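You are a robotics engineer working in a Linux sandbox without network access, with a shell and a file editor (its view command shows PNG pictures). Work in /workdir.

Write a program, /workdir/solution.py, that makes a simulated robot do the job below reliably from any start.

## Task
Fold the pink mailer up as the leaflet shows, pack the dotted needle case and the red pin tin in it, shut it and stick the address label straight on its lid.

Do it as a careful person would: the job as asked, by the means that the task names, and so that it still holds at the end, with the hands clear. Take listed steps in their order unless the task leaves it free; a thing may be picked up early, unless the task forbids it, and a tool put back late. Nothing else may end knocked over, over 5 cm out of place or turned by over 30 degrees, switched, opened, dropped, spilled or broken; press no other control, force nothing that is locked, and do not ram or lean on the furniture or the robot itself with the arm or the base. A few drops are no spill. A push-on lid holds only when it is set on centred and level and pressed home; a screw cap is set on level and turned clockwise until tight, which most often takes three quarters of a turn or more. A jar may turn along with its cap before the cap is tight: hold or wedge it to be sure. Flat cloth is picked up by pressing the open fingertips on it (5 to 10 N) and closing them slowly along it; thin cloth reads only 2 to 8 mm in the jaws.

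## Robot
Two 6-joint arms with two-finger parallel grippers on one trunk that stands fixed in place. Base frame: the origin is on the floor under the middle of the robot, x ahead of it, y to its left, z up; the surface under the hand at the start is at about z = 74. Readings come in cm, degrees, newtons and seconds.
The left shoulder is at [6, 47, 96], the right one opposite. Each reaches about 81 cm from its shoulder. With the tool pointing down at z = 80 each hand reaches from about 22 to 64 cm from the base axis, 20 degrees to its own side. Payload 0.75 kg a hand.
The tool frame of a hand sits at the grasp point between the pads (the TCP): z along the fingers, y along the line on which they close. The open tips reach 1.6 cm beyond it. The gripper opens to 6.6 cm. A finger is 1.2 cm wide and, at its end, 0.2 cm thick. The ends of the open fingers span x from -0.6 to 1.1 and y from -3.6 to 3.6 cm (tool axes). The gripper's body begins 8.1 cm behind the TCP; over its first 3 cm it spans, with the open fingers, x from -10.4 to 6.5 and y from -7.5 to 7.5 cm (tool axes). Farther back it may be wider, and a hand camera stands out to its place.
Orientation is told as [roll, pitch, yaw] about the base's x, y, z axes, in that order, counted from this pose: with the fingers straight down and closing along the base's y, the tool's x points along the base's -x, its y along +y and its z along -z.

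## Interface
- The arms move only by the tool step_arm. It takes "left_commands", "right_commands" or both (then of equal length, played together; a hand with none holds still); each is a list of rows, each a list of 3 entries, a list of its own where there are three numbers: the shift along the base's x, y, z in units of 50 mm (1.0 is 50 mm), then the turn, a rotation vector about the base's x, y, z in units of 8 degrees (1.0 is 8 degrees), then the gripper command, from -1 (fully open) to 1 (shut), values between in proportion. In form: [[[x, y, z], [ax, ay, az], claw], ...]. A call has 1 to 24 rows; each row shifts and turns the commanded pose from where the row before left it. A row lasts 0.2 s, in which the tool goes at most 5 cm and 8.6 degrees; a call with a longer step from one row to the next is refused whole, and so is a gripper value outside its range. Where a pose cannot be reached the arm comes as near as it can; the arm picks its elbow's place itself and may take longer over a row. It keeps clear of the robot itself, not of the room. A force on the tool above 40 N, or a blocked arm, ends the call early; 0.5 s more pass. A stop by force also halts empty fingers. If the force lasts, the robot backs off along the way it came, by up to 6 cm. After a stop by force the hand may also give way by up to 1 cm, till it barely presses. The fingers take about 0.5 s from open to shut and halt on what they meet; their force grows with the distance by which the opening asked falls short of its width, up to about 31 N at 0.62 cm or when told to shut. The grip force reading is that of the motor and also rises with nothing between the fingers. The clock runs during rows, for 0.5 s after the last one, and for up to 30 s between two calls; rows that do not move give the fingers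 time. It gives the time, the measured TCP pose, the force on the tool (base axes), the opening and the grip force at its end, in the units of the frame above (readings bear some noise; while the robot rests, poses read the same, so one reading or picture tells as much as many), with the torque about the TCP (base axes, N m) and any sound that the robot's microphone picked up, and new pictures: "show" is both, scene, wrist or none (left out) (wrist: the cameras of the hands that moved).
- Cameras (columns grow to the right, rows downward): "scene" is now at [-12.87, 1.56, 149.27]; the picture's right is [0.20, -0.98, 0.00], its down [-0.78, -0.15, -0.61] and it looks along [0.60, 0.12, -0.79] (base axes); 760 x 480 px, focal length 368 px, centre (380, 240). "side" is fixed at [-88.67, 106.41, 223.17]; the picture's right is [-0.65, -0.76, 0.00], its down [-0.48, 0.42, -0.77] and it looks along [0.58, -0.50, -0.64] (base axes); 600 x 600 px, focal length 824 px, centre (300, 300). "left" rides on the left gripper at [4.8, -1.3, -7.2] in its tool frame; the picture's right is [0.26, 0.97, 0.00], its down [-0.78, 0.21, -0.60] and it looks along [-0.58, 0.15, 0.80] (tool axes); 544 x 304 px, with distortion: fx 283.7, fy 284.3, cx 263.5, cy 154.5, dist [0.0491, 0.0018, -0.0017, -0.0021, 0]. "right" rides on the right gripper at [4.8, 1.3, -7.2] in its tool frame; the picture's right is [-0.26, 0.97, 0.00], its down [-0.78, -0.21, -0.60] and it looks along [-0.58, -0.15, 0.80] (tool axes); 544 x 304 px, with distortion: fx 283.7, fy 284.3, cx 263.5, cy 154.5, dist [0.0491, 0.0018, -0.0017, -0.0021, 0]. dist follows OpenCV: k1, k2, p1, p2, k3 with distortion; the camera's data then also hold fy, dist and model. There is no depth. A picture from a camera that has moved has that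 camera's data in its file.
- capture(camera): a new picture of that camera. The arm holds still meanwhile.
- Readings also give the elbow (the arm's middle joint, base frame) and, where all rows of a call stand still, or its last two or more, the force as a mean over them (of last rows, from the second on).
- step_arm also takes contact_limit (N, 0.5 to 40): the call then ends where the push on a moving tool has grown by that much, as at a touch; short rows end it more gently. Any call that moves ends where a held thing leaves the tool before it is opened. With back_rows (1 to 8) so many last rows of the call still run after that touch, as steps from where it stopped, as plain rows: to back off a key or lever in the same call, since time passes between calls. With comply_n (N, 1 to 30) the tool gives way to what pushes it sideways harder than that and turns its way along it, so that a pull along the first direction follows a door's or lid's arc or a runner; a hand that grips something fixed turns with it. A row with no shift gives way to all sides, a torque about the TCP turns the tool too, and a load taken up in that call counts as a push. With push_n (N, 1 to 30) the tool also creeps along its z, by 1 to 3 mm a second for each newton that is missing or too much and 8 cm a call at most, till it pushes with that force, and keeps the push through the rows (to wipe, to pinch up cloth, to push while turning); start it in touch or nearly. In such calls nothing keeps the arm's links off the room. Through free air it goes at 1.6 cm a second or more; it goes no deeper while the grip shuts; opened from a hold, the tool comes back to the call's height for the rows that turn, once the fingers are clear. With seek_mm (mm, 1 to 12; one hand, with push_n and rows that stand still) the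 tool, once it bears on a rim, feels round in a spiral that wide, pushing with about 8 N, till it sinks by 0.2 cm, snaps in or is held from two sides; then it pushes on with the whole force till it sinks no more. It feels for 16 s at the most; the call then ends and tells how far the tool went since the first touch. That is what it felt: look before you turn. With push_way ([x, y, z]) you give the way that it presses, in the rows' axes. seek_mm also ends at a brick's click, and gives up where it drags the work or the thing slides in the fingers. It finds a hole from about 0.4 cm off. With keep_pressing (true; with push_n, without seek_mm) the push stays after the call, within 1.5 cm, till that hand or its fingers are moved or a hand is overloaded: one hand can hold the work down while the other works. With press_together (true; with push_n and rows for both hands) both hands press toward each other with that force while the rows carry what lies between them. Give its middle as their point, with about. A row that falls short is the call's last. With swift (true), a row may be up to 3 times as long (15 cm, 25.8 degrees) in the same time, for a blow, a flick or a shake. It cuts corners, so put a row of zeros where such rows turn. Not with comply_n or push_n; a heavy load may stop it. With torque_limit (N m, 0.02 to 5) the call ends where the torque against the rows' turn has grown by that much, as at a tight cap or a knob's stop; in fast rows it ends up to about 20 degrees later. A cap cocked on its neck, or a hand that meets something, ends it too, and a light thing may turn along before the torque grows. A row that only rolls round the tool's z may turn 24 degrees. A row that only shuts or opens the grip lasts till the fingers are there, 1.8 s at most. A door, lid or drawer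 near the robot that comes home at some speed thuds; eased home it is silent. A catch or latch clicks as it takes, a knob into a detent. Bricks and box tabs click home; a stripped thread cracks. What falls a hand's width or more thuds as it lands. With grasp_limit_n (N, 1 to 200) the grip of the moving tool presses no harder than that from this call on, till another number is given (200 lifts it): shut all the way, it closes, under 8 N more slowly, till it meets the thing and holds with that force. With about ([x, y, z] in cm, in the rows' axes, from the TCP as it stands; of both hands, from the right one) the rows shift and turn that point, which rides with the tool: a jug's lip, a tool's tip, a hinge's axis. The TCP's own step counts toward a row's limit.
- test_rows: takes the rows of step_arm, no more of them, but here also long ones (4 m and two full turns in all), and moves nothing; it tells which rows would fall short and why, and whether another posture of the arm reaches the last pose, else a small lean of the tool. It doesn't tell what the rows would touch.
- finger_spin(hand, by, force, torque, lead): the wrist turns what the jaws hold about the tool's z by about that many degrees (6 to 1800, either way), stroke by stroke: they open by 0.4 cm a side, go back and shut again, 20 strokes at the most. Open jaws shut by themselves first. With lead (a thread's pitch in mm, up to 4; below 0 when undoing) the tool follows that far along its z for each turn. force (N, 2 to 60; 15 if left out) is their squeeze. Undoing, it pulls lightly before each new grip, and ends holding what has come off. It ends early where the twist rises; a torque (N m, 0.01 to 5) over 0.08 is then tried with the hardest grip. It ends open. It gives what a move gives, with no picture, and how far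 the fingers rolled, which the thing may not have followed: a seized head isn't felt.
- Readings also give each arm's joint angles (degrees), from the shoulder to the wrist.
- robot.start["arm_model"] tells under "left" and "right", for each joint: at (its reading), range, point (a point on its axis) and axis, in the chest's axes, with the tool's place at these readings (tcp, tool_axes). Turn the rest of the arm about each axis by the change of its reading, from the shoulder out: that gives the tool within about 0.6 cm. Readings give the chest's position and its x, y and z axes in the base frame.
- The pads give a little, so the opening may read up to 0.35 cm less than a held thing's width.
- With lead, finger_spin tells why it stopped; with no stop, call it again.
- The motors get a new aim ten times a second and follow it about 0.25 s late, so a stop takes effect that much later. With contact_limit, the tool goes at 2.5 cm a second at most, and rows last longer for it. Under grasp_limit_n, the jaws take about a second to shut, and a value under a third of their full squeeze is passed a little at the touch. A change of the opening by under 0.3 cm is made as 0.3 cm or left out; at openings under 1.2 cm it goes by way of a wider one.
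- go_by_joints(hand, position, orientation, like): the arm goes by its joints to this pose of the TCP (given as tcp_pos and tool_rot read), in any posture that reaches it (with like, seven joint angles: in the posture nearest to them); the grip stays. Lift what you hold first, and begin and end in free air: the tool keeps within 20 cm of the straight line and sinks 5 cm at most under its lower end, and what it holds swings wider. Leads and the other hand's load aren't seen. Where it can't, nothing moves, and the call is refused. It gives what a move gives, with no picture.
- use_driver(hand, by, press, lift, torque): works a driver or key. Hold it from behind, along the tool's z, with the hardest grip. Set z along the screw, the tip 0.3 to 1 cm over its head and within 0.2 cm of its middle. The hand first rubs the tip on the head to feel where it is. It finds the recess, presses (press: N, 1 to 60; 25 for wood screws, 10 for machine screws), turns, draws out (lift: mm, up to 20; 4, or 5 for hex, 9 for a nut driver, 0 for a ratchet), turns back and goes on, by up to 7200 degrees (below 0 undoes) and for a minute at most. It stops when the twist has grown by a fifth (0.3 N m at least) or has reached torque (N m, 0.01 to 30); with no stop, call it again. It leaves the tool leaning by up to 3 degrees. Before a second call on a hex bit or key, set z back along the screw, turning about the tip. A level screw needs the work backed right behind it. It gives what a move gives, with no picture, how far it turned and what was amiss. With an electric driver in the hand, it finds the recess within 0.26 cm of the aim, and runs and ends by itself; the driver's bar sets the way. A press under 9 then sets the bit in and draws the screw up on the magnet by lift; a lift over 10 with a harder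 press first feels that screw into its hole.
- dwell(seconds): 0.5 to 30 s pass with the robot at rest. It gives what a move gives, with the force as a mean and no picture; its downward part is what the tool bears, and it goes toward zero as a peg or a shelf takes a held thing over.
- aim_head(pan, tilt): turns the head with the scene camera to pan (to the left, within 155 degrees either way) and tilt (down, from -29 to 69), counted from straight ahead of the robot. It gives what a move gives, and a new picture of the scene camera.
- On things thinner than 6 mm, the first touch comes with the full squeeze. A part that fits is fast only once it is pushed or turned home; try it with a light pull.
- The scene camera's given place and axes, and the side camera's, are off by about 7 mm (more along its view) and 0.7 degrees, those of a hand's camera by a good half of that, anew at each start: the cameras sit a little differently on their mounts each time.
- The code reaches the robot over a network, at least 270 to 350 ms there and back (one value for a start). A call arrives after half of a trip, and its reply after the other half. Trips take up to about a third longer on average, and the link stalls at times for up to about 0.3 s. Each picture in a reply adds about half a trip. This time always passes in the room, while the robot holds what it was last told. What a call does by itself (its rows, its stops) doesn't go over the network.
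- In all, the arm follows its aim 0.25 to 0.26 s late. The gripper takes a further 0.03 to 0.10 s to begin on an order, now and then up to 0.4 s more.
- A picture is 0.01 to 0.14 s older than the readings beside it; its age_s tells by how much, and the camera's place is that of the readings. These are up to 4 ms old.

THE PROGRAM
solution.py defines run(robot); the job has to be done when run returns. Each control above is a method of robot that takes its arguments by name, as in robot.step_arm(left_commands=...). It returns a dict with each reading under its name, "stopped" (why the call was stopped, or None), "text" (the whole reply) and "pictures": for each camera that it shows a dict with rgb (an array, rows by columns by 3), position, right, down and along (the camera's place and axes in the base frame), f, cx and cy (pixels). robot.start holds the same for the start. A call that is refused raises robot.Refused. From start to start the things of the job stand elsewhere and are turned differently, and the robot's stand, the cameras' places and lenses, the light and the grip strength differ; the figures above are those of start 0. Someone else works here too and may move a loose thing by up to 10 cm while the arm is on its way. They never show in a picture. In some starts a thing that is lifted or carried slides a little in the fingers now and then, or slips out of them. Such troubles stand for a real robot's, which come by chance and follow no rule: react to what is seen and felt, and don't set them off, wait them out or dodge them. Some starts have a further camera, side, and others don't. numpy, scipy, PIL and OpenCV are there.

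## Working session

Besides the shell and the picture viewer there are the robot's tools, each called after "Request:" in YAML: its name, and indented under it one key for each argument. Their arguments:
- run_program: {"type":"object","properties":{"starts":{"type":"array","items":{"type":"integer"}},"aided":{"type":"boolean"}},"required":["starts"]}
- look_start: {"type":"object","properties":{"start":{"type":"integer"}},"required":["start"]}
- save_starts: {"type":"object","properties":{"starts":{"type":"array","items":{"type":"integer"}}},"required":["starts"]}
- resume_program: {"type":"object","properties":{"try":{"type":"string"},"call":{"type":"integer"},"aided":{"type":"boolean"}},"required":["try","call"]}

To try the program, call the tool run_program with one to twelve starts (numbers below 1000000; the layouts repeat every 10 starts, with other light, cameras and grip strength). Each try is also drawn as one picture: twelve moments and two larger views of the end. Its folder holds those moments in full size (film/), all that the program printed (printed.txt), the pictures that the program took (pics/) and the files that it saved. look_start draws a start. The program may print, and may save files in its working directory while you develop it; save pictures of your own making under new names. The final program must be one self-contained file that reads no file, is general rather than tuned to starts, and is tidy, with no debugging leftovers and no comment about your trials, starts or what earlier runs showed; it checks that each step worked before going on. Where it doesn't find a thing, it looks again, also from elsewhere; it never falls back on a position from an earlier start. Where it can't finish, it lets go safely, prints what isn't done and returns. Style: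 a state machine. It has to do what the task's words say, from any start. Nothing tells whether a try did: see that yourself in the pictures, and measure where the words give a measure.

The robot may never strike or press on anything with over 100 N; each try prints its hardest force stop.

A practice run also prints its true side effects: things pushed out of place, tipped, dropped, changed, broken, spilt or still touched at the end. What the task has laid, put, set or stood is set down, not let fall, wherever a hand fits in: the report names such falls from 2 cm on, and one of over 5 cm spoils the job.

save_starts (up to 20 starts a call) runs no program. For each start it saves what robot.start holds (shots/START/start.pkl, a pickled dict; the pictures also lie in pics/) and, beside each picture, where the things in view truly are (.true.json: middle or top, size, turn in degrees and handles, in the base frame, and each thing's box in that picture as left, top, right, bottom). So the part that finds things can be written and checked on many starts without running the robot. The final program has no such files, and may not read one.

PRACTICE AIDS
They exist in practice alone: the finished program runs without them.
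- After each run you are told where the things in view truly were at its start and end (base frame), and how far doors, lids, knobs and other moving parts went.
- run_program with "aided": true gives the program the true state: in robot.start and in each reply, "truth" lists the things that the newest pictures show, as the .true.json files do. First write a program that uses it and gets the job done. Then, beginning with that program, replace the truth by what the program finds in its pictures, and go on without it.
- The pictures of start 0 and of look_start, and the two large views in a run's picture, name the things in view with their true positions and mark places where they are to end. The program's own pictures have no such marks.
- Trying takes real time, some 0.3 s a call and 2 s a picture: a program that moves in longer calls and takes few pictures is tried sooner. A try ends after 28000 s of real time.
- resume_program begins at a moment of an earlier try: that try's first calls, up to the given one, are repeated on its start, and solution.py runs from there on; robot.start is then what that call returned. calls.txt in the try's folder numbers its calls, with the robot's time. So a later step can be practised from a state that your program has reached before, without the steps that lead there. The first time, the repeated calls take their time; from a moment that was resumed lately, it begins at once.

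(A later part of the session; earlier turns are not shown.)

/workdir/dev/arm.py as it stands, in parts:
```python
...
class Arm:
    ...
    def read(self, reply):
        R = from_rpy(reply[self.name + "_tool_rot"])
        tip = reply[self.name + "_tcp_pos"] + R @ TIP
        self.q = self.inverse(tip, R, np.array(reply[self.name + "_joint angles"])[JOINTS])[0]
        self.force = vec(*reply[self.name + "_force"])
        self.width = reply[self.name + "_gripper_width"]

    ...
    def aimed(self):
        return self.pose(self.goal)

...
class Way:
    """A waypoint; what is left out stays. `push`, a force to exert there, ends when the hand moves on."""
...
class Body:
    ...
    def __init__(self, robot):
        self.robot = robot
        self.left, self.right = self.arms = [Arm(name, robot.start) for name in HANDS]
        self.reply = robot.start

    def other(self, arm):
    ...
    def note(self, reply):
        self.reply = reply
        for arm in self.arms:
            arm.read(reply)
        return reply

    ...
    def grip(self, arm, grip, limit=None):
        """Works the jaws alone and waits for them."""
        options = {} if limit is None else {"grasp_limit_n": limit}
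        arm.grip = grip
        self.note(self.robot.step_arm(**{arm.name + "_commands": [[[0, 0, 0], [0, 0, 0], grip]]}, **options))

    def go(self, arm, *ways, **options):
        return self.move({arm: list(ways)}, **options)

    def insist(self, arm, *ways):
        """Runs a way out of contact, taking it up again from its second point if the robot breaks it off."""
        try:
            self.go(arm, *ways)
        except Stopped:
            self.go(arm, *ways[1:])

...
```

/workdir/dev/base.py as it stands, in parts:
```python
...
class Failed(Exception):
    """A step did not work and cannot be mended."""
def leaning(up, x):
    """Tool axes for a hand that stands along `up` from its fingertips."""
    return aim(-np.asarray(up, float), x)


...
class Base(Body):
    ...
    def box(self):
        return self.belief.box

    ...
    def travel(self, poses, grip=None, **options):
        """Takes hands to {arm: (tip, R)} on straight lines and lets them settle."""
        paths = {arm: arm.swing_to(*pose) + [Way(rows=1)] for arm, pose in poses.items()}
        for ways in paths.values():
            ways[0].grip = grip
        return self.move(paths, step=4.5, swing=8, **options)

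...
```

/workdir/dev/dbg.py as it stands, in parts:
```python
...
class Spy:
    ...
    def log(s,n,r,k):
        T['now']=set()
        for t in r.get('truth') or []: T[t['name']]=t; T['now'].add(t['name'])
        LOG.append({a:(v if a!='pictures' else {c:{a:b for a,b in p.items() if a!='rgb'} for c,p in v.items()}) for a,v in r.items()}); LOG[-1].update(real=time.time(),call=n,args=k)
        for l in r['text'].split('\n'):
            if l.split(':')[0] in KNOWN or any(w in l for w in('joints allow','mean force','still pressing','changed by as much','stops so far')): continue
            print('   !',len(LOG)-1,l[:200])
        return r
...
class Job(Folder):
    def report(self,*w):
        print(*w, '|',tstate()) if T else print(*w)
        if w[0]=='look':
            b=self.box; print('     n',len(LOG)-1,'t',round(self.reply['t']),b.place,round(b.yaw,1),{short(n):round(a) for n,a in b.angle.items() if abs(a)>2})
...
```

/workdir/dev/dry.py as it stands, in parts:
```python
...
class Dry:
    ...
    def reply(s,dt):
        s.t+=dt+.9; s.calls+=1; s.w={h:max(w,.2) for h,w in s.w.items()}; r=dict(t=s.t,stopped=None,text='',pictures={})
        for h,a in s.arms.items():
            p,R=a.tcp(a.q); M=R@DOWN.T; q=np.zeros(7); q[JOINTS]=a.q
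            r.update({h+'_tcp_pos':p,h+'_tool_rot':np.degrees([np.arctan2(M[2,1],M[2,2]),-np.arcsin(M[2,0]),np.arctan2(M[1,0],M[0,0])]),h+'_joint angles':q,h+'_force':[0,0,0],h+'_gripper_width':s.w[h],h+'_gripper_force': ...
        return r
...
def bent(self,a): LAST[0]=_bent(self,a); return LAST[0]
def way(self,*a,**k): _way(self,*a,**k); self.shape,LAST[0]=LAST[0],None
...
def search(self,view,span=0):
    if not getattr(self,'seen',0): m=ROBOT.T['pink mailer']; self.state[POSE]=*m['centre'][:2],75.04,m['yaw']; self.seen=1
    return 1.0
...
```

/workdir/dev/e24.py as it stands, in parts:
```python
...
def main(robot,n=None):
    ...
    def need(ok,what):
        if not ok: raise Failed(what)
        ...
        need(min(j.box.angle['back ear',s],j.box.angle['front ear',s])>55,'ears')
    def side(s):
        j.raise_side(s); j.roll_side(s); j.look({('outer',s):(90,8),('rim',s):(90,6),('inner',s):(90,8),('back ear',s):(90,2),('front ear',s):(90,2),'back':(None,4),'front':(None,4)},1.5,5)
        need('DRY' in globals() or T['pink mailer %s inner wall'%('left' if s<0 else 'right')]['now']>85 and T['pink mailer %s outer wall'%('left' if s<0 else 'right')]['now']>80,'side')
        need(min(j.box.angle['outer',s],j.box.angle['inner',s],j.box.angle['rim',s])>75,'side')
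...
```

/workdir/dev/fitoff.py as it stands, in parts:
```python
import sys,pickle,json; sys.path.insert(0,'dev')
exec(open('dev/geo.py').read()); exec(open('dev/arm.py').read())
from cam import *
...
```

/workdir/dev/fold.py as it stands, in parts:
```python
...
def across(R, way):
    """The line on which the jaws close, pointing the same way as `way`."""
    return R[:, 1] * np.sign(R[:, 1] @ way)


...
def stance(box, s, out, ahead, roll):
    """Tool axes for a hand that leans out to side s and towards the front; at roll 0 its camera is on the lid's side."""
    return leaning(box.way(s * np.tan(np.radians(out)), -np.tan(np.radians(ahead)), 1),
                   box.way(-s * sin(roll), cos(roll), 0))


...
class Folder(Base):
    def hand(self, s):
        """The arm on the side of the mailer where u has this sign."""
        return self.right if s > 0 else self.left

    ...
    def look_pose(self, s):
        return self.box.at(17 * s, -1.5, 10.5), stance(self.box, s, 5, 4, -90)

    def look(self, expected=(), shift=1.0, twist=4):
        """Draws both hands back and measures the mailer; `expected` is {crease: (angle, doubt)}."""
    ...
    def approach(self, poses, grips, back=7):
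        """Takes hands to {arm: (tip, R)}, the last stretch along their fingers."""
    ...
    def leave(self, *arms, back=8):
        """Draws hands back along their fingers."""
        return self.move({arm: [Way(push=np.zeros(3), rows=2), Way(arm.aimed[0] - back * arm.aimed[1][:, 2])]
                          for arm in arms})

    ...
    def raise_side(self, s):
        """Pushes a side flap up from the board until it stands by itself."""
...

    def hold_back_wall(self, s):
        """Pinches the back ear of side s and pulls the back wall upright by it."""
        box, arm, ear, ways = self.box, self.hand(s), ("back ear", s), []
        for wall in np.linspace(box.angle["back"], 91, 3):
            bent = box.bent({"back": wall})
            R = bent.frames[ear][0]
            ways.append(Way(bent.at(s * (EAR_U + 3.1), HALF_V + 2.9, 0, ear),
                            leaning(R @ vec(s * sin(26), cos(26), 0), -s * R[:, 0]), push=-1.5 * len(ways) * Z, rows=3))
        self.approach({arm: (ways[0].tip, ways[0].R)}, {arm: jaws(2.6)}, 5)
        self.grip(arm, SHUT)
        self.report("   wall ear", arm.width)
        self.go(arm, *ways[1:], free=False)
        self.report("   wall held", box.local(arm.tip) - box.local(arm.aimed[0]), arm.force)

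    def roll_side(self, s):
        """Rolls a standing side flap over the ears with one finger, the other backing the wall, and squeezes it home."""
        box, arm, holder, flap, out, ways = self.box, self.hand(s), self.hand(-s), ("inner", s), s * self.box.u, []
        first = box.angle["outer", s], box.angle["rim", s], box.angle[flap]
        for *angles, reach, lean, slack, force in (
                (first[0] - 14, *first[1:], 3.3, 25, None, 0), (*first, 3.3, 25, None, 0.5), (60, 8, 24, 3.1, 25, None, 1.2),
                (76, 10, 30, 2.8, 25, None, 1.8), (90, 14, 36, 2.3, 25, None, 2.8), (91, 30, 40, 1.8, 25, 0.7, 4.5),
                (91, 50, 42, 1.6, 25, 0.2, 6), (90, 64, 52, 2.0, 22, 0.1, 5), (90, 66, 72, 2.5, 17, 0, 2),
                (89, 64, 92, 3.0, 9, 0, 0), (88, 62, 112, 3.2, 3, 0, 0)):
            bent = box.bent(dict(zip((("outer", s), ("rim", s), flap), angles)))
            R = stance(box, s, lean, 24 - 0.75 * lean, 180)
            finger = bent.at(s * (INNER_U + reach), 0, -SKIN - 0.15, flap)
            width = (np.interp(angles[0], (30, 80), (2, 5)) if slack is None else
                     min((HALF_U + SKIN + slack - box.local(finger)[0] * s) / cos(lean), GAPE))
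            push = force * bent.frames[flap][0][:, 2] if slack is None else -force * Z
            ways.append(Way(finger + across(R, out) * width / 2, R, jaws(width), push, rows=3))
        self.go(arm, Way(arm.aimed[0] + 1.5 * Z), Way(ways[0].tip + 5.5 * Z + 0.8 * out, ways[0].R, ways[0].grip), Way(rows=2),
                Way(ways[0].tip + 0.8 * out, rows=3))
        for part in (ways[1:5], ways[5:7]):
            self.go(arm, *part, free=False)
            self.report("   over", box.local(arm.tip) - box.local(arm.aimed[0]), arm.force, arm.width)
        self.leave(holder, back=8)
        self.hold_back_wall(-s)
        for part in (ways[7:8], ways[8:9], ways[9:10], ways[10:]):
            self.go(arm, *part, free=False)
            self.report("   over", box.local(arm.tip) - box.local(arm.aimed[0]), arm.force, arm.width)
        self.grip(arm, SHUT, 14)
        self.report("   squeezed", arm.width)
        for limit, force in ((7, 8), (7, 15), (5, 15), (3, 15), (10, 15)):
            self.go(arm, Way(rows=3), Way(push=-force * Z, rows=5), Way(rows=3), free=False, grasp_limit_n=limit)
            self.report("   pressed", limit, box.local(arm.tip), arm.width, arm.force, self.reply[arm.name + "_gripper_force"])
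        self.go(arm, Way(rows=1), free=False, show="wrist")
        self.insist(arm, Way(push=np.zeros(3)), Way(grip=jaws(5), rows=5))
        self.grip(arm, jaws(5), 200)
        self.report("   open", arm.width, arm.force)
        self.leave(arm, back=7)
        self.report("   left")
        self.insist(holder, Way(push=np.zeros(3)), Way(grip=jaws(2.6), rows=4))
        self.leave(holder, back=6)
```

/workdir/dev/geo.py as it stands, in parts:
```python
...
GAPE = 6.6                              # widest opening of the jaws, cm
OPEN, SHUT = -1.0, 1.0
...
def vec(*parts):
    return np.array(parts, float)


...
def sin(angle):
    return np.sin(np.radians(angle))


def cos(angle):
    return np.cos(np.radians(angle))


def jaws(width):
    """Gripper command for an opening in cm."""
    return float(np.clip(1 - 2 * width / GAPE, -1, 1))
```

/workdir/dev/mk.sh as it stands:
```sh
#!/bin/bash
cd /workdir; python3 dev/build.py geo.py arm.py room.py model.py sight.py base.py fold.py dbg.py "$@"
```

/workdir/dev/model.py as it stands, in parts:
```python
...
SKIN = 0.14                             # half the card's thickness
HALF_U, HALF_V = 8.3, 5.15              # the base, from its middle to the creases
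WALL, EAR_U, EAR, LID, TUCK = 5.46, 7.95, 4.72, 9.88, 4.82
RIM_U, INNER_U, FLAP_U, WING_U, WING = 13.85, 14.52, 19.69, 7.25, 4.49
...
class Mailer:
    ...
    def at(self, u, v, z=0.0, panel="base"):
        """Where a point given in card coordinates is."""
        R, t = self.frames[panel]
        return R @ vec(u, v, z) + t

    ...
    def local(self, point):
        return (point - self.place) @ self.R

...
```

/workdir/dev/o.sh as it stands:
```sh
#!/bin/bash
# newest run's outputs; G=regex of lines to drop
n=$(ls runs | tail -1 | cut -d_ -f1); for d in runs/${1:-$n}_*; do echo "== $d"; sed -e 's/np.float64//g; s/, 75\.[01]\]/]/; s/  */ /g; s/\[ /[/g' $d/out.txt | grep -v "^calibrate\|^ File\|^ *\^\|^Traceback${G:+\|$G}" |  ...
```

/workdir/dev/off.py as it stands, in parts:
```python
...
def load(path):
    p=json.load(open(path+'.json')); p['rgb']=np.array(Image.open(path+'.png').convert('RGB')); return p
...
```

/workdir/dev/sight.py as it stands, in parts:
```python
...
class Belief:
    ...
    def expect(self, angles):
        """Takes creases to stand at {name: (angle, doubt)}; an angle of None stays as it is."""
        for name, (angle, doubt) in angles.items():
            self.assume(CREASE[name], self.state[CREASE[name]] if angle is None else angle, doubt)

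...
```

Request:
resume_program:
  try: "038_start6"
  call: 95
  aided: true

```text
start 6: the program ran to its end; ended at 412 s after 29 calls; force stops 0; side effects: none; picture: runs/041_start6/film.png
truly, at the start (base frame, cm): pink mailer middle [29.6, -3.6, 75.0], turned -91.0 degrees; dotted needle case middle [46.8, 23.9, 75.7], turned -99.0 degrees; pink mailer inside top [30.0, -3.6, 75.2], turned -91.0 degrees; red pin tin middle [29.1, 20.5, 75.7], turned -108.0 degrees; address label middle [36.5, -32.8, 82.4], turned -91.0 degrees; pink mailer right outer wall middle [29.4, -14.7, 75.0], turned to 0.0 degrees (shut 90.0, open 0.0); pink mailer right back ear middle [37.1, -14.0, 75.0], turned to 0.0 degrees (shut 90.0, open 0.0); pink mailer right wall top middle [29.3, -17.8, 75.0], turned to -0.0 degrees (shut 90.0, open 0.0); pink mailer right inner wall middle [29.2, -20.8, 75.0], turned to -0.0 degrees (shut 90.0, open 0.0); pink mailer back wall middle [37.5, -3.8, 75.0], turned to -0.0 degrees (shut 90.0, open 0.0); black project board middle [36.6, -3.7, 74.4], turned -91.0 degrees; pink mailer right front ear middle [21.6, -13.6, 75.0], turned to -0.0 degrees (shut 90.0, open 0.0); pink mailer right lid wing middle [45.1, -13.1, 75.0], turned to 0.0 degrees (shut 90.0, open 0.0); pink mailer left inner wall middle [30.0, 13.6, 75.0], turned to -0.0 degrees (shut 90.0, open 0.0); pink mailer left wall top middle [30.0, 10.6, 75.0], turned to -0.0 degrees (shut 90.0, open 0.0); pink mailer left outer wall middle [29.9, 7.5, 75.0], turned to 0.0 degrees (shut 90.0, open 0.0)
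truly, at the end (base frame, cm): pink mailer middle [35.0, -1.6, 75.0], turned -92.0 degrees; dotted needle case middle [46.8, 23.9, 75.7], turned -99.0 degrees; pink mailer inside top [35.4, -1.6, 75.2], turned -92.0 degrees; red pin tin middle [28.8, 21.7, 75.7], turned -96.0 degrees; address label middle [36.5, -32.8, 82.4], turned -91.0 degrees; pink mailer left wall top middle [35.3, 10.0, 79.7], turned to 57.8 degrees (shut 90.0, open 0.0); pink mailer left inner wall middle [35.3, 7.7, 81.5], turned to 35.4 degrees (shut 90.0, open 0.0); pink mailer right lid wing middle [40.7, -11.0, 85.6], turned to 0.6 degrees (shut 90.0, open 0.0); pink mailer left lid wing middle [41.3, 7.4, 85.6], turned to 0.6 degrees (shut 90.0, open 0.0); pink mailer right inner wall middle [34.4, -18.6, 75.9], turned to 16.1 degrees (shut 90.0, open 0.0); pink mailer left outer wall middle [35.3, 8.5, 77.2], turned to 51.7 degrees (shut 90.0, open 0.0); pink mailer right wall top middle [34.5, -15.8, 75.1], turned to 0.1 degrees (shut 90.0, open 0.0); pink mailer left front ear middle [32.1, 6.8, 77.8], turned to 83.3 degrees (shut 90.0, open 0.0); pink mailer right front ear middle [31.6, -9.7, 77.8], turned to 83.0 degrees (shut 90.0, open 0.0); pink mailer right outer wall middle [34.6, -12.7, 75.1], turned to 0.8 degrees (shut 90.0, open 0.0); pink mailer right back ear middle [37.9, -10.0, 77.9], turned to 82.1 degrees (shut 90.0, open 0.0)
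truly, parts that move: pink mailer right outer wall turns from 90 (shut) to 0 (open) degrees: 0 at the start, 0 to 1.4 on the way, 0.8 at the end; pink mailer right back ear turns from 90 (shut) to 0 (open) degrees: 0 at the start, 0 to 83.9 on the way, 82.1 at the end; pink mailer right wall top turns from 90 (shut) to 0 (open) degrees: -0 at the start, -0 to 0.1 on the way, 0.1 at the end; pink mailer right inner wall turns from 90 (shut) to 0 (open) degrees: -0 at the start, -0 to 16.1 on the way, 16.1 at the end; pink mailer back wall turns from 90 (shut) to 0 (open) degrees: -0 at the start, -0 to 77.2 on the way, 77.2 at the end; pink mailer right front ear turns from 90 (shut) to 0 (open) degrees: -0 at the start, -0 to 83.1 on the way, 83 at the end; pink mailer right lid wing turns from 90 (shut) to 0 (open) degrees: 0 at the start, 0 to 0.6 on the way, 0.6 at the end; pink mailer left inner wall turns from 90 (shut) to 0 (open) degrees: -0 at the start, -0 to 62.6 on the way, 35.4 at the end
```

```bash
cd /workdir; G="raise\|press \[" dev/o.sh
```

```text
== runs/041_start6
model restored 6 95 341.6 341.6
## stage 6
 over [-0.04 -0.17 -0.32] [-1.8 4. 3.1] 5.0 | M[34.8, -1.5]-91/0 BW=77 FW=85 LBE=90 LFE=90 LIW=37 LOW=90 LWT=14 RBE=84 RFE=83
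 over [-0.15 -0.19 -0.48] [-2.4 2.6 6.6] 2.83 | M[34.8, -1.5]-91/0 BW=77 FW=85 LBE=91 LFE=90 LIW=57 LOW=90 LWT=46 RBE=84 RFE=83
 wall ear 0.2 | M[34.8, -1.5]-91/0 LBE=93 LFE=90 LIW=54 LOW=90 LWT=54 RBE=83 RFE=83
 wall held [-0.07 -0.05 0.03] [1. 3.1 7.4] | M[34.8, -1.5]-91/0 LBE=90 LFE=90 LIW=53 LOW=90 LWT=54 RBE=83 RFE=83
 over [-0.11 -0.2 -0.56] [-2.2 2.2 3.9] 2.85 | M[34.8, -1.5]-91/0 LBE=89 LFE=89 LIW=53 LOW=87 LWT=73 RBE=82 RFE=83
 over [-0.03 -0.16 -0.27] [-2.4 4. 4.2] 2.6 | M[34.8, -1.5]-91/0 LBE=90 LFE=90 LIW=55 LOW=90 LWT=85 RBE=82 RFE=83
 over [0.07 -0.07 -0.02] [-2.8 4.4 4.3] 2.05 | M[34.8, -1.6]-91/0 LBE=90 LFE=90 LIW=58 LOW=90 LWT=97 RBE=83 RFE=83
 over [0.41 0.06 0.46] [-3.7 5.7 9.1] 1.7 | M[34.9, -1.7]-92/0 LBE=89 LFE=89 LIW=61 LOW=89 LWT=98 RBE=83 RFE=83
 squeezed 1.73 | M[35.0, -1.7]-92/0 LBE=89 LFE=89 LIW=62 LOW=89 LWT=98 RBE=83 RFE=83
 pressed 7 [-7.48 0.22 3.11] 1.75 [1.9 -2.2 15.4] 9.4 | M[35.0, -1.7]-92/0 LBE=89 LFE=89 LIW=62 LOW=89 LWT=98 RBE=82 RFE=83
 pressed 7 [-7.48 0.22 3.08] 1.77 [4.4 -4. 18.8] 8.3 | M[35.0, -1.7]-92/0 LBE=89 LFE=89 LIW=62 LOW=89 LWT=98 RBE=82 RFE=83
 pressed 5 [-7.48 0.07 2.91] 1.88 [4. -6.1 16.4] 6.6 | M[35.0, -1.7]-92/0 LBE=89 LFE=89 LIW=62 LOW=89 LWT=98 RBE=82 RFE=83
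 pressed 3 [-7.62 -0.23 2.27] 2.7 [2.7 -5. 12.8] 4.2 | M[35.0, -1.7]-92/0 LBE=89 LFE=89 LIW=62 LOW=89 LWT=98 RBE=82 RFE=83
 pressed 10 [-7.43 -0.29 2.26] 2.17 [5.2 -7.7 12.2] 8.5 | M[35.0, -1.6]-92/0 LBE=89 LFE=89 LIW=62 LOW=89 LWT=98 RBE=82 RFE=83
 open 5.0 [0.2 -0.5 -1.6] | M[35.0, -1.6, 75.2]-92/1 LBE=89 LFE=89 LIW=52 LOW=89 LWT=96 RBE=83 RFE=83
 left | M[35.0, -1.6]-92/1 LFE=89 LIW=38 LOW=88 LWT=92 RBE=82 RFE=83
look 0.81 | M[35.0, -1.6]-92/0 LFE=83 LIW=35 LOW=52 LWT=58 RBE=82 RFE=83 RIW=16
 n 29 t 411 [35.18 -1.71 75.15] -91.6 {'front': 87, 'back': 85, 'lid': -2, 'Ri': 17, 'Rfe': 83, 'Rbe': 83, 'Lo': 99, 'Lr': 98, 'Li': 102, 'Lfe': 90, 'Lbe': 90}
EXC Failed('side') [('main', 1340), ('<lambda>', 1338), ('side', 1336), ('need', 1304)]
real 140
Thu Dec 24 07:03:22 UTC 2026
```

```bash
cd /workdir; python3 - <<'E'
import re
s=open('dev/fold.py').read()
a=s.index("                (76, 10, 30, 2.8, 25, None, 1.8)"); b=s.index("            bent = box.bent(dict(zip(((\"outer\", s), (\"rim\", s), flap), angles)))")
s=s[:a]+'''                (76, 10, 30, 3.3, 25, None, 1.8), (90, 14, 36, 3.4, 25, None, 2.4), (91, 26, 44, 3.6, 25, 1.0, 3),
                (91, 40, 50, 3.8, 25, 0.4, 3), (91, 50, 60, 3.8, 22, 0.1, 2), (90, 56, 76, 3.7, 15, 0, 0),
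                (90, 60, 96, 3.5, 5, 0, 0), (90, 60, 115, 3.3, -4, 0, 0)):
'''+s[b:]
s=s.replace("(60, 8, 24, 3.1, 25, None, 1.2)","(60, 8, 24, 3.3, 25, None, 1.2)").replace("24 - 0.75 * lean, 180)","min(24 - 0.75 * lean, 21), 180)")
s=s.replace("for limit, force in ((7, 8), (7, 15), (5, 15), (3, 15), (10, 15)):","for limit, force in ((10, 10), (10, 16), (10, 21), (8, 21), (6, 21), (12, 24)):")
open('dev/fold.py','w').write(s)
E
dev/mk.sh e24.py runs/038_start6/ck6_95.pkl
```

```text
(no output)
```

Request:
resume_program:
  try: "038_start6"
  call: 95
  aided: true

```text
start 6: the program ran to its end; ended at 414 s after 31 calls; force stops 0; side effects: none; picture: runs/042_start6/film.png
truly, at the start (base frame, cm): pink mailer middle [29.6, -3.6, 75.0], turned -91.0 degrees; dotted needle case middle [46.8, 23.9, 75.7], turned -99.0 degrees; pink mailer inside top [30.0, -3.6, 75.2], turned -91.0 degrees; red pin tin middle [29.1, 20.5, 75.7], turned -108.0 degrees; address label middle [36.5, -32.8, 82.4], turned -91.0 degrees; pink mailer right outer wall middle [29.4, -14.7, 75.0], turned to 0.0 degrees (shut 90.0, open 0.0); pink mailer right back ear middle [37.1, -14.0, 75.0], turned to 0.0 degrees (shut 90.0, open 0.0); pink mailer right wall top middle [29.3, -17.8, 75.0], turned to -0.0 degrees (shut 90.0, open 0.0); pink mailer right inner wall middle [29.2, -20.8, 75.0], turned to -0.0 degrees (shut 90.0, open 0.0); pink mailer back wall middle [37.5, -3.8, 75.0], turned to -0.0 degrees (shut 90.0, open 0.0); black project board middle [36.6, -3.7, 74.4], turned -91.0 degrees; pink mailer right front ear middle [21.6, -13.6, 75.0], turned to -0.0 degrees (shut 90.0, open 0.0); pink mailer right lid wing middle [45.1, -13.1,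 75.0], turned to 0.0 degrees (shut 90.0, open 0.0); pink mailer left inner wall middle [30.0, 13.6, 75.0], turned to -0.0 degrees (shut 90.0, open 0.0); pink mailer left wall top middle [30.0, 10.6, 75.0], turned to -0.0 degrees (shut 90.0, open 0.0); pink mailer left outer wall middle [29.9, 7.5, 75.0], turned to 0.0 degrees (shut 90.0, open 0.0)
truly, at the end (base frame, cm): pink mailer middle [35.0, -1.8, 75.0], turned -92.0 degrees; dotted needle case middle [46.8, 23.9, 75.7], turned -99.0 degrees; pink mailer inside top [35.4, -1.8, 75.2], turned -92.0 degrees; red pin tin middle [28.8, 21.7, 75.7], turned -96.0 degrees; address label middle [36.5, -32.8, 82.4], turned -91.0 degrees; pink mailer left wall top middle [35.4, 9.9, 79.7], turned to 55.1 degrees (shut 90.0, open 0.0); pink mailer left inner wall middle [35.3, 7.6, 81.6], turned to 38.0 degrees (shut 90.0, open 0.0); pink mailer right lid wing middle [40.8, -11.2, 85.5], turned to 0.6 degrees (shut 90.0, open 0.0); pink mailer left lid wing middle [41.5, 7.2, 85.5], turned to 0.6 degrees (shut 90.0, open 0.0); pink mailer right inner wall middle [34.3, -18.8, 75.9], turned to 16.1 degrees (shut 90.0, open 0.0); pink mailer left outer wall middle [35.3, 8.3, 77.2], turned to 51.4 degrees (shut 90.0, open 0.0); pink mailer right wall top middle [34.4, -15.9, 75.1], turned to 0.1 degrees (shut 90.0, open 0.0); pink mailer left front ear middle [32.2, 6.6, 77.8], turned to 83.0 degrees (shut 90.0, open 0.0); pink mailer right front ear middle [31.5, -9.9, 77.8], turned to 82.9 degrees (shut 90.0, open 0.0); pink mailer right back ear middle [37.8, -10.2, 77.9], turned to 81.8 degrees (shut 90.0, open 0.0); pink mailer right outer wall middle [34.5, -12.9, 75.1], turned to 0.9 degrees (shut 90.0, open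 0.0)
truly, parts that move: pink mailer right outer wall turns from 90 (shut) to 0 (open) degrees: 0 at the start, 0 to 3.9 on the way, 0.9 at the end; pink mailer right back ear turns from 90 (shut) to 0 (open) degrees: 0 at the start, 0 to 83.9 on the way, 81.8 at the end; pink mailer right wall top turns from 90 (shut) to 0 (open) degrees: -0 at the start, -0 to 0.1 on the way, 0.1 at the end; pink mailer right inner wall turns from 90 (shut) to 0 (open) degrees: -0 at the start, -0 to 16.1 on the way, 16.1 at the end; pink mailer back wall turns from 90 (shut) to 0 (open) degrees: -0 at the start, -0 to 84.4 on the way, 84.4 at the end; pink mailer right front ear turns from 90 (shut) to 0 (open) degrees: -0 at the start, -0 to 83.1 on the way, 82.9 at the end; pink mailer right lid wing turns from 90 (shut) to 0 (open) degrees: 0 at the start, 0 to 0.6 on the way, 0.6 at the end; pink mailer left inner wall turns from 90 (shut) to 0 (open) degrees: -0 at the start, -0 to 66.4 on the way, 38 at the end
```

```bash
cd /workdir; G="raise\|press \[" dev/o.sh
```

```text
== runs/042_start6
model restored 6 95 341.6 341.6
## stage 6
 over [-0.19 -0.14 -0.38] [-3.4 4.2 1.5] 5.0 | M[34.8, -1.5]-91/0 BW=77 FW=85 LBE=90 LFE=90 LIW=37 LOW=90 LWT=14 RBE=84 RFE=83
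 over [-0.36 -0.03 -0.49] [-1.6 3.2 3.8] 5.3 | M[34.8, -1.5]-91/0 BW=77 FW=85 LBE=92 LFE=90 LIW=48 LOW=90 LWT=47 RBE=84 RFE=83
 wall ear 0.2 | M[34.9, -1.6]-91/0 LBE=91 LFE=90 LIW=47 LOW=90 LWT=48 RBE=83 RFE=83
 wall held [0.04 -0.02 -0.13] [0.6 1. 7.4] | M[34.9, -1.6]-91/0 LBE=90 LFE=90 LIW=46 LOW=90 LWT=49 RBE=82 RFE=83
 over [-0.18 0.02 -0.28] [-1.3 2. 3.3] 4.83 | M[34.9, -1.6]-91/0 LBE=90 LFE=90 LIW=47 LOW=90 LWT=65 RBE=82 RFE=83
 over [0.09 -0.05 0.03] [-2.4 2.6 2.2] 3.75 | M[34.9, -1.6]-91/0 LBE=89 LFE=89 LIW=48 LOW=90 LWT=80 RBE=82 RFE=83
 over [0.02 0.16 0.06] [-2.1 3.7 3.1] 2.45 | M[35.1, -1.8]-92/0 LBE=89 LFE=89 LIW=58 LOW=89 LWT=97 RBE=83 RFE=83
 over [0.7 0.4 1.05] [-3.9 6.3 12.6] 1.85 | M[35.2, -1.8, 75.5]-93/4 LBE=89 LFE=89 LIW=66 LOW=89 LWT=95 RBE=84 RFE=83 ROW=4
 squeezed 1.9 | M[35.3, -1.8, 75.5]-93/4 LBE=89 LFE=89 LIW=66 LOW=89 LWT=95 RBE=83 RFE=83 ROW=4
 pressed 10 [-7.28 0.61 3.34] 1.95 [3.4 -1.1 14.1] 12.0 | M[35.3, -1.8, 75.3]-94/2 LBE=89 LFE=89 LIW=66 LOW=89 LWT=95 RBE=82 RFE=83 ROW=3
 pressed 10 [-7.37 0.61 3.08] 2.02 [5.4 -3.5 14.7] 11.8 | M[35.3, -1.8, 75.2]-94/1 LBE=89 LFE=89 LIW=66 LOW=89 LWT=95 RBE=81 RFE=83 ROW=2
 pressed 10 [-7.43 0.58 2.84] 2.08 [4.5 -2.2 18. ] 11.9 | M[35.3, -1.8]-94/0 LBE=89 LFE=89 LIW=66 LOW=89 LWT=95 RBE=81 RFE=83 ROW=2
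 pressed 8 [-7.54 0.55 2.78] 2.27 [4.3 -1.6 23.2] 9.7 | M[35.3, -1.8]-94/0 LBE=89 LFE=89 LIW=66 LOW=89 LWT=95 RBE=81 RFE=83 ROW=2
 pressed 6 [-7.64 0.53 2.79] 2.45 [4.6 -2.7 25.6] 7.8 | M[35.3, -1.8]-94/0 LBE=89 LFE=89 LIW=66 LOW=89 LWT=95 RBE=81 RFE=83 ROW=2
 pressed 12 [-7.6 0.53 2.78] 2.3 [3.5 -3.4 26.8] 10.1 | M[35.3, -1.7]-94/0 LBE=89 LFE=89 LIW=66 LOW=89 LWT=95 RBE=81 RFE=83 ROW=2
 open 5.0 [0.7 4.4 2.2] | M[35.4, -1.7, 75.5]-94/3 LBE=89 LFE=89 LIW=58 LOW=89 LWT=93 RBE=82 RFE=83 ROW=3
 left | M[35.0, -1.8]-92/1 LFE=83 LIW=38 LWT=55 RBE=82 RFE=83 RIW=16
look 0.78 | M[35.0, -1.8]-92/0 LFE=83 LIW=38 LOW=51 LWT=55 RBE=82 RFE=83 RIW=16
 n 31 t 414 [35.16 -1.89 75.15] -91.9 {'front': 87, 'back': 84, 'lid': -2, 'Ri': 17, 'Rfe': 83, 'Rbe': 83, 'Lo': 101, 'Lr': 99, 'Li': 103, 'Lfe': 90, 'Lbe': 90}
EXC Failed('side') [('main', 1340), ('<lambda>', 1338), ('side', 1336), ('need', 1304)]
real 151
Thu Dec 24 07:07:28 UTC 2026
```

```bash
cd /workdir; python3 - <<'E'
s=open('dev/fold.py').read()
a=s.index("    def roll_side(self, s):")
s=s[:a]+'''    def roll_side(self, s):
        """Rolls a standing side flap over the ears with one finger, the other backing the wall, and squeezes it home."""
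        box, arm, holder, flap, out, ways = self.box, self.hand(s), self.hand(-s), ("inner", s), s * self.box.u, []
        first, corner = (box.angle["outer", s], box.angle["rim", s], box.angle[flap]), box.at(s * (HALF_U + SKIN), 0, 5.6)
        for *angles, reach, lean, slack, force in (
                (first[0] - 14, *first[1:], 3.3, 25, None, 0), (*first, 3.3, 25, None, 0.5), (60, 8, 24, 3.3, 25, None, 1.2),
                (76, 10, 30, 3.3, 25, None, 1.8), (90, 14, 36, 3.4, 25, None, 2.4), (91, 30, 42, 3.6, 25, 1.0, 3),
                (91, 47, 47, 3.8, 25, 0.4, 3), (91, 65, 47, 3.9, 20, 0.1, 2), (90, 80, 48, 4.1, 10, 0, 2),
                (90, 88, 54, 4.3, 0, 0, 1), (90, 90, 60, 4.4, -8, 0, 1)):
            bent = box.bent(dict(zip((("outer", s), ("rim", s), flap), angles)))
            R = stance(box, s, lean, min(24 - 0.75 * lean, 21), 180)
            finger = bent.at(s * (INNER_U + reach), 0, -SKIN - 0.15, flap)
            width = (np.interp(angles[0], (30, 80), (2, 5)) if slack is None else
                     min(max(((corner - finger) @ out + slack) / cos(lean), (corner - finger) @ across(R, out)), GAPE))
            push = force * bent.frames[flap][0][:, 2] if slack is None else -force * Z
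            ways.append(Way(finger + across(R, out) * width / 2, R, jaws(width), push, rows=3))
        self.go(arm, Way(arm.aimed[0] + 1.5 * Z), Way(ways[0].tip + 5.5 * Z + 0.8 * out, ways[0].R, ways[0].grip), Way(rows=2),
                Way(ways[0].tip + 0.8 * out, rows=3))
        for part in (ways[1:5], ways[5:7]):
            self.go(arm, *part, free=False)
            self.report("   over", box.local(arm.tip) - box.local(arm.aimed[0]), arm.force, arm.width)
        self.leave(holder, back=8)
        self.hold_back_wall(-s)
        for part in (ways[7:8], ways[8:9]):
            self.go(arm, *part, free=False)
            self.report("   over", box.local(arm.tip) - box.local(arm.aimed[0]), arm.force, arm.width)
        self.insist(holder, Way(push=np.zeros(3)), Way(grip=jaws(2.6), rows=4))
        self.leave(holder, back=6)
        self.travel({holder: self.look_pose(-s)}, OPEN)
        for part in (ways[9:10], ways[10:]):
            self.go(arm, *part, free=False)
            self.report("   over", box.local(arm.tip) - box.local(arm.aimed[0]), arm.force, arm.width)
        tip = ways[-1].tip
        for narrower in (0.7, 1.4, 2.1):
            self.go(arm, Way(tip + across(R, out) * narrower / 2, R, jaws(width - narrower), -2 * Z, rows=4), free=False, grasp_limit_n=22)
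            self.report("   close", round(width - narrower, 2), box.local(arm.tip), arm.width, arm.force, self.reply[arm.name + "_gripper_force"])
        self.grip(arm, SHUT, 22)
        self.report("   squeezed", arm.width)
        self.robot.capture(camera=holder.name)
        for limit, force in ((8, 8), (6, 14), (4, 14), (10, 20)):
            self.go(arm, Way(rows=3), Way(push=-force * Z, rows=5), Way(rows=3), free=False, grasp_limit_n=limit)
            self.report("   pressed", limit, box.local(arm.tip), arm.width, arm.force, self.reply[arm.name + "_gripper_force"])
        self.robot.capture(camera=holder.name)
        self.insist(arm, Way(push=np.zeros(3)), Way(grip=jaws(5), rows=5))
        self.grip(arm, jaws(5), 200)
        self.report("   open", arm.width, arm.force)
        self.leave(arm, back=7)
        self.report("   left")
'''
open('dev/fold.py','w').write(s)
E
sed -i 's/^    def side(s):/    def side(s):\n        if s>0 and "ONE" in globals(): raise Failed("enough")/' dev/e24.py; sed -i '1s/^/ONE=1\n/' dev/e24.py
dev/mk.sh e24.py runs/038_start6/ck6_95.pkl
```

```text
(no output)
```

Request:
resume_program:
  try: "038_start6"
  call: 95
  aided: true

```text
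start 6: the program ran to its end; ended at 417 s after 35 calls; force stops 0; side effects: none; picture: runs/043_start6/film.png
truly, at the start (base frame, cm): pink mailer middle [29.6, -3.6, 75.0], turned -91.0 degrees; dotted needle case middle [46.8, 23.9, 75.7], turned -99.0 degrees; pink mailer inside top [30.0, -3.6, 75.2], turned -91.0 degrees; red pin tin middle [29.1, 20.5, 75.7], turned -108.0 degrees; address label middle [36.5, -32.8, 82.4], turned -91.0 degrees; pink mailer right outer wall middle [29.4, -14.7, 75.0], turned to 0.0 degrees (shut 90.0, open 0.0); pink mailer right back ear middle [37.1, -14.0, 75.0], turned to 0.0 degrees (shut 90.0, open 0.0); pink mailer right wall top middle [29.3, -17.8, 75.0], turned to -0.0 degrees (shut 90.0, open 0.0); pink mailer right inner wall middle [29.2, -20.8, 75.0], turned to -0.0 degrees (shut 90.0, open 0.0); pink mailer back wall middle [37.5, -3.8, 75.0], turned to -0.0 degrees (shut 90.0, open 0.0); black project board middle [36.6, -3.7, 74.4], turned -91.0 degrees; pink mailer right front ear middle [21.6, -13.6, 75.0], turned to -0.0 degrees (shut 90.0, open 0.0); pink mailer right lid wing middle [45.1, -13.1, 75.0], turned to 0.0 degrees (shut 90.0, open 0.0); pink mailer left inner wall middle [30.0, 13.6, 75.0], turned to -0.0 degrees (shut 90.0, open 0.0); pink mailer left wall top middle [30.0, 10.6, 75.0], turned to -0.0 degrees (shut 90.0, open 0.0); pink mailer left outer wall middle [29.9, 7.5, 75.0], turned to 0.0 degrees (shut 90.0, open 0.0)
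truly, at the end (base frame, cm): pink mailer middle [35.1, -1.2, 75.0], turned -92.0 degrees; dotted needle case middle [46.8, 23.9, 75.7], turned -99.0 degrees; pink mailer inside top [35.5, -1.2, 75.2], turned -92.0 degrees; red pin tin middle [28.8, 21.7, 75.7], turned -96.0 degrees; address label middle [36.5, -32.8, 82.4], turned -91.0 degrees; pink mailer left lid wing middle [40.9, 7.8, 85.6], turned to 0.6 degrees (shut 90.0, open 0.0); pink mailer left wall top middle [35.4, 6.8, 80.6], turned to 80.0 degrees (shut 90.0, open 0.0); pink mailer right lid wing middle [40.3, -10.5, 85.6], turned to 0.6 degrees (shut 90.0, open 0.0); pink mailer right inner wall middle [34.6, -18.2, 75.9], turned to 16.1 degrees (shut 90.0, open 0.0); pink mailer right wall top middle [34.7, -15.4, 75.1], turned to 0.1 degrees (shut 90.0, open 0.0); pink mailer left outer wall middle [35.4, 7.2, 77.8], turned to 89.5 degrees (shut 90.0, open 0.0); pink mailer left front ear middle [32.4, 6.9, 77.7], turned to 89.4 degrees (shut 90.0, open 0.0); pink mailer left inner wall middle [35.4, 6.5, 78.0], turned to 99.2 degrees (shut 90.0, open 0.0); pink mailer right front ear middle [31.9, -9.3, 77.7], turned to 82.6 degrees (shut 90.0, open 0.0); pink mailer right outer wall middle [34.8, -12.3, 75.1], turned to 0.4 degrees (shut 90.0, open 0.0); pink mailer left back ear middle [38.4, 6.7, 77.7], turned to 89.4 degrees (shut 90.0, open 0.0)
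truly, parts that move: pink mailer right outer wall turns from 90 (shut) to 0 (open) degrees: 0 at the start, 0 to 0.4 on the way, 0.4 at the end; pink mailer right back ear turns from 90 (shut) to 0 (open) degrees: 0 at the start, 0 to 83.9 on the way, 82.4 at the end; pink mailer right wall top turns from 90 (shut) to 0 (open) degrees: -0 at the start, -0 to 0.1 on the way, 0.1 at the end; pink mailer right inner wall turns from 90 (shut) to 0 (open) degrees: -0 at the start, -0 to 16.1 on the way, 16.1 at the end; pink mailer back wall turns from 90 (shut) to 0 (open) degrees: -0 at the start, -0 to 90.3 on the way, 87.9 at the end; pink mailer right front ear turns from 90 (shut) to 0 (open) degrees: -0 at the start, -0 to 83.1 on the way, 82.6 at the end; pink mailer right lid wing turns from 90 (shut) to 0 (open) degrees: 0 at the start, 0 to 0.6 on the way, 0.6 at the end; pink mailer left inner wall turns from 90 (shut) to 0 (open) degrees: -0 at the start, -0 to 109.8 on the way, 99.2 at the end
```

```bash
cd /workdir; G="raise\|press \[" dev/o.sh
```

```text
== runs/043_start6
model restored 6 95 341.6 341.6
## stage 6
 over [-0.24 -0.15 -0.45] [-3.1 4.8 1.9] 5.0 | M[34.8, -1.5]-90/0 BW=77 FW=85 LBE=90 LFE=90 LIW=37 LOW=90 LWT=14 RBE=84 RFE=83
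 over [-0.33 -0.01 -0.48] [-0.8 2.7 3.3] 5.4 | M[34.8, -1.5]-90/0 BW=77 FW=85 LBE=92 LFE=90 LIW=49 LOW=90 LWT=50 RBE=84 RFE=83
 wall ear 0.2 | M[34.9, -1.7]-91/0 LBE=90 LFE=89 LIW=49 LOW=89 LWT=52 RBE=83 RFE=83
 wall held [0.06 -0.03 -0.04] [1.5 1.8 5.9] | M[34.9, -1.7]-92/0 LBE=89 LFE=89 LIW=48 LOW=90 LWT=52 RBE=83 RFE=83
 over [-0.13 -0.16 -0.33] [-1.7 0.9 1.4] 4.95 | M[34.9, -1.7]-92/0 LBE=89 LFE=89 LIW=48 LOW=89 LWT=68 RBE=83 RFE=83
 over [-0.1 -0.17 -0.23] [-2.1 2. 1.6] 4.25 | M[34.9, -1.7]-92/0 LBE=89 LFE=89 LIW=53 LOW=86 LWT=80 RBE=82 RFE=83
 over [-0.01 -0.17 -0.15] [-1.6 1.8 2. ] 3.65 | M[35.1, -1.8]-93/0 BW=86 FW=85 LBE=89 LFE=89 LIW=52 LOW=88 LWT=93 RIW=16
 over [0.02 -0.13 -0.17] [-2.1 2. 1.5] 3.65 | M[35.1, -1.5]-94/0 BW=86 FW=85 LBE=89 LFE=89 LIW=54 LOW=88 LWT=96 RIW=16
 close 3.05 [-7.47 -0.16 1.87] 2.9 [1.3 -4.9 -1.1] 0.2 | M[35.1, -1.3]-94/0 BW=86 FW=86 LBE=90 LFE=90 LIW=60 LOW=90 LWT=98 RIW=16
 ! 22 stopped in row 3 (left hand): the held thing left the tool; the commanded pose is now the measured one
 close 2.35 [-7.83 -0.12 1.78] 2.35 [1.3 -4.7 -1.4] 0.6 | M[35.2, -1.3]-94/0 BW=85 FW=86 LBE=89 LFE=89 LIW=84 LOW=89 LWT=81 RIW=16
 close 1.65 [-8.1 -0.2 1.85] 1.75 [2.7 -4.8 0.5] 5.0 | M[35.2, -1.1]-93/0 BW=85 FW=86 LBE=90 LFE=90 LIW=98 LOW=90 LWT=73 RIW=16
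 squeezed 0.95 | M[35.2, -1.4]-93/1 BW=85 FW=86 LBE=90 LFE=90 LIW=110 LOW=90 LWT=70 RIW=16
 pressed 8 [-8.2 -0.27 1.76] 1.02 [0.1 -1.3 8.4] 9.0 | M[35.2, -1.4]-92/0 BW=85 FW=86 LBE=90 LFE=90 LIW=102 LOW=90 LWT=78 RIW=16
 ! 28 heard: click
 pressed 6 [-8.29 -0.52 1.13] 1.07 [1.7 -3. 8.9] 7.0 | M[35.2, -1.3]-92/0 BW=88 FW=88 LBE=90 LFE=90 LIW=100 LOW=90 LWT=80 RIW=16
 pressed 4 [-8.37 -0.62 1.01] 1.1 [2.3 -4.3 9.9] 3.5 | M[35.1, -1.2]-92/0 BW=88 FW=88 LBE=90 LFE=90 LIW=100 LOW=90 LWT=80 RIW=16
 pressed 10 [-8.4 -0.65 0.98] 1.05 [1.8 -3.2 13.4] 9.6 | M[35.1, -1.2]-92/0 BW=88 FW=88 LBE=90 LFE=90 LIW=100 LOW=90 LWT=80 RIW=16
 open 5.05 [-0.5 0.1 -1.7] | M[35.1, -1.2]-92/0 BW=88 FW=88 LBE=89 LFE=89 LIW=99 LOW=90 LWT=80 RIW=16
 left | M[35.1, -1.2]-92/0 FW=88 LBE=89 LFE=89 LIW=99 LOW=90 LWT=80 RIW=16
look 0.98 | M[35.1, -1.2]-92/0 LBE=89 LFE=89 LIW=99 LOW=90 LWT=80 RFE=83 RIW=16
 n 35 t 417 [35.38 -1.33 75.15] -91.7 {'front': 89, 'back': 89, 'lid': -2, 'Ri': 17, 'Rfe': 83, 'Rbe': 83, 'Lo': 90, 'Lr': 94, 'Li': 96, 'Lfe': 90, 'Lbe': 90}
## stage 7
EXC Failed('enough') [('main', 1351), ('<lambda>', 1349), ('side', 1345)]
real 141
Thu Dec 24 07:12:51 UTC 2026
```

```bash
cd /workdir; python3 - <<'E'
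import pickle
L=pickle.load(open('runs/043_start6/log.pkl','rb'))
print([ (k,v) for k,v in L[28].items() if k not in('truth','text','args') and 'left' not in k and 'right' not in k]); print(L[28]['text'][:200])
s=open('dev/fold.py').read()
a=s.index("    def hold_back_wall(self, s):")
s=s[:a]+'''    def square_wall(self, wall, s):
        """Pinches an ear of a sagging wall and holds the wall upright by it until the crease has set."""
        box, arm, ear, ways = self.box, self.hand(s), (wall + " ear", s), []
        t, lean = (1, 26) if wall == "back" else (-1, -12)
        for angle in np.linspace(box.angle[wall], 92, 3):
            bent = box.bent({wall: angle})
            R = bent.frames[ear][0]
            ways.append(Way(bent.at(s * (EAR_U + 3.1), t * (HALF_V + 2.9), 0, ear),
                            leaning(R @ vec(s * sin(lean), t * cos(lean), 0), -s * t * R[:, 0]), push=-1.5 * len(ways) * Z, rows=3))
        self.approach({arm: (ways[0].tip, ways[0].R)}, {arm: jaws(2.6)}, 5)
        self.grip(arm, SHUT)
        self.go(arm, *ways[1:], Way(rows=18), free=False)
        self.report("   wall held", arm.width, box.local(arm.tip) - box.local(arm.aimed[0]), arm.force)
        self.insist(arm, Way(push=np.zeros(3)), Way(grip=jaws(2.6), rows=4))
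        self.leave(arm, back=6)
        self.belief.expect({wall: (85, 3)})

    def roll_ways(self, s):
        """The path on which one finger rolls a side flap over the ears while the other backs its wall."""
        box, flap, out, ways = self.box, ("inner", s), s * self.box.u, []
        creases, corner = (("outer", s), ("rim", s), flap), box.at(s * (HALF_U + SKIN), 0, 5.6)
        first = np.array([box.angle[name] for name in creases])
        for *angles, reach, lean, slack, force in (
                (*(first - (14, 0, 0)), 3.3, 25, None, 0), (*first, 3.3, 25, None, 0.5), (60, 8, 24, 3.3, 25, None, 1.2),
                (76, 10, 30, 3.3, 25, None, 1.8), (90, 14, 36, 3.4, 25, None, 2.4), (91, 30, 42, 3.6, 25, 1.0, 3),
                (91, 47, 47, 3.8, 25, 0.4, 3), (91, 65, 47, 3.9, 20, 0.1, 2), (90, 80, 48, 4.1, 10, 0, 2),
                (90, 88, 54, 4.2, 0, 0, 1), (90, 90, 60, 4.3, -8, 0, 1)):
            bent = box.bent(dict(zip(creases, np.maximum(angles, first) if ways else angles)))
            R = stance(box, s, lean, min(24 - 0.75 * lean, 21), 180)
            finger = bent.at(s * (INNER_U + reach), 0, -SKIN - 0.15, flap)
            width = (np.interp(angles[0], (30, 80), (2, 5)) if slack is None else
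                     min(max(((corner - finger) @ out + slack) / cos(lean), (corner - finger) @ across(R, out)), GAPE))
            push = force * bent.frames[flap][0][:, 2] if slack is None else -force * Z
            ways.append(Way(finger + across(R, out) * width / 2, R, jaws(width), push, rows=3))
        return ways

    def latch(self, arm, way, out):
        """Squeezes a rolled side shut, its tab clear of the floor, and strokes it down; True once the tab has clicked."""
        clicks, width = self.clicks, GAPE * (1 - way.grip) / 2
        for _ in range(2):
            self.go(arm, way, *[Way(way.tip + across(way.R, out) * (width - narrower) / 2, way.R, jaws(narrower), -2 * Z, rows=3)
                                for narrower in np.linspace(width, 1.6, 4)[1:]], free=False, grasp_limit_n=22)
            self.grip(arm, SHUT, 22)
            self.report("   squeezed", arm.width)
            for limit, force in ((7, 13), (6, 17), (9, 21)):
                if self.clicks == clicks and arm.width < 1.3:
                    self.go(arm, Way(rows=3), Way(push=-force * Z, rows=5), Way(rows=3), free=False, grasp_limit_n=limit)
                    self.report("   pressed", limit, self.box.local(arm.tip), arm.width, arm.force)
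            self.insist(arm, Way(push=np.zeros(3)), Way(grip=jaws(2.4), rows=3))
            if self.clicks > clicks:
                return True
        return False

    def roll_side(self, s):
        """Rolls a standing side flap over the ears and latches it."""
        arm, holder, out, ways = self.hand(s), self.hand(-s), s * self.box.u, self.roll_ways(s)
        self.go(arm, Way(arm.aimed[0] + 1.5 * Z), Way(ways[0].tip + 5.5 * Z + 0.8 * out, ways[0].R, ways[0].grip), Way(rows=2),
                Way(ways[0].tip + 0.8 * out, rows=3))
        self.go(arm, *ways[1:8], free=False)
        self.report("   over", self.box.local(arm.tip) - self.box.local(arm.aimed[0]), arm.force, arm.width)
        self.leave(holder, back=9)
        self.travel({holder: self.look_pose(-s)}, OPEN)
        self.go(arm, *ways[8:], free=False)
        self.report("   over", self.box.local(arm.tip) - self.box.local(arm.aimed[0]), arm.force, arm.width)
        latched = self.latch(arm, ways[-1], out)
        if not latched:
            self.go(arm, *[Way(way.tip, way.R, way.grip, rows=2) for way in ways[:2:-1]], Way(ways[2].tip + 3 * Z))
        self.leave(arm, back=7)
        self.report("   left")
        return latched
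'''
open('dev/fold.py','w').write(s)
s=open('dev/arm.py').read()
s=s.replace("        self.reply = robot.start\n","        self.reply, self.clicks = robot.start, 0\n").replace("        self.reply = reply\n        for arm","        self.reply = reply\n        self.clicks += bool(re.search(r\"heard:.*click\", reply[\"text\"]))\n        for arm")
open('dev/arm.py','w').write(s)
s=open('dev/e24.py').read()
s=s.replace("ONE=1\n","").replace('''        if s>0 and "ONE" in globals(): raise Failed("enough")\n''','''        for w in ('back','front'):
            if j.box.angle[w]<83: j.square_wall(w,s)
''').replace("j.raise_side(s); j.roll_side(s); j.look({('outer',s):(90,8),('rim',s):(90,6),('inner',s):(90,8),","j.raise_side(s); ok=j.roll_side(s); j.look({('outer',s):(90,2),('rim',s):(80,2),('inner',s):(100,2),")
import re
s=re.sub(r"        need\('DRY' in globals\(\) or T.*\n","        need(ok or dry,'click')\n",s)
open('dev/e24.py','w').write(s)
E
dev/mk.sh e24.py runs/038_start6/ck6_95.pkl; python3 dev/dry.py 6 | tail -20 | cut -c1-150
```

```text
[('stopped', None), ('t', 401.1), ('chest position', [-0.01, -0.02, 96.01]), ('chest axes', [[1.0, 0.0, 0.0], [0.0, 1.0, 0.0001], [0.0, -0.0001, 1.0]]), ('head pan, tilt', [-0.1, 52.0]), ('heard', 'click'), ('pictures', {}), ('real', 1798096318.6713963), ('call', 'step_arm')]
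t: 401.1
left_tcp_pos: [34.43, 6.26, 77.99]
left_tool_rot: [10.9, -21.7, -7.0]
left_force: [1.7, -3.0, 8.9]
left_mean force: [2.39, -3.6, 8.75]
left_wrist_torque: [-0.36, 0.02, -0.09]
left_gripper_wid
   over [-0.1 -0.  -0.5] [0. 0. 0.] 3.684943253174956
    [latch:1231] r finger-('rim', 1) -0.1 @1
   squeezed 0.2
    [latch:1237] r finger-('front ear', 1) 0.3 @0
   pressed 7 [ 9.2 -0.9  0. ] 0.2 [0. 0. 0.]
    [latch:1237] r finger-('front ear', 1) 0.3 @0
   pressed 6 [ 9.5 -1.2 -0.4] 5.3 [0. 0. 0.]
    [insist:315] r finger-('front ear', 1) 0.3 @0
    [latch:1231] r finger-('rim', 1) -0.1 @2
   squeezed 0.2
    [latch:1237] r finger-('front ear', 1) 0.3 @0
   pressed 7 [ 9.4 -1.1 -0.3] 0.2 [0. 0. 0.]
    [latch:1237] r finger-('front ear', 1) 0.3 @0
   pressed 6 [ 9.7 -1.3 -0.8] 5.3 [0. 0. 0.]
    [insist:315] r finger-('front ear', 1) 0.3 @0
    [roll_side:1257] r finger-('front ear', 1) 0.4 @1; r d405-tuck 0.6 @3
   left
look 1.0
     n -1 t 486 [36.4 -0.8 75. ] -90.0 {'front': 91, 'back': 84, 'lid': -3, 'Ro': 90, 'Rr': 80, 'Ri': 100, 'Rfe': 90, 'Rbe': 90, 'Lo': 90, 'Lr': 80, '
sim time 486 calls 185
```

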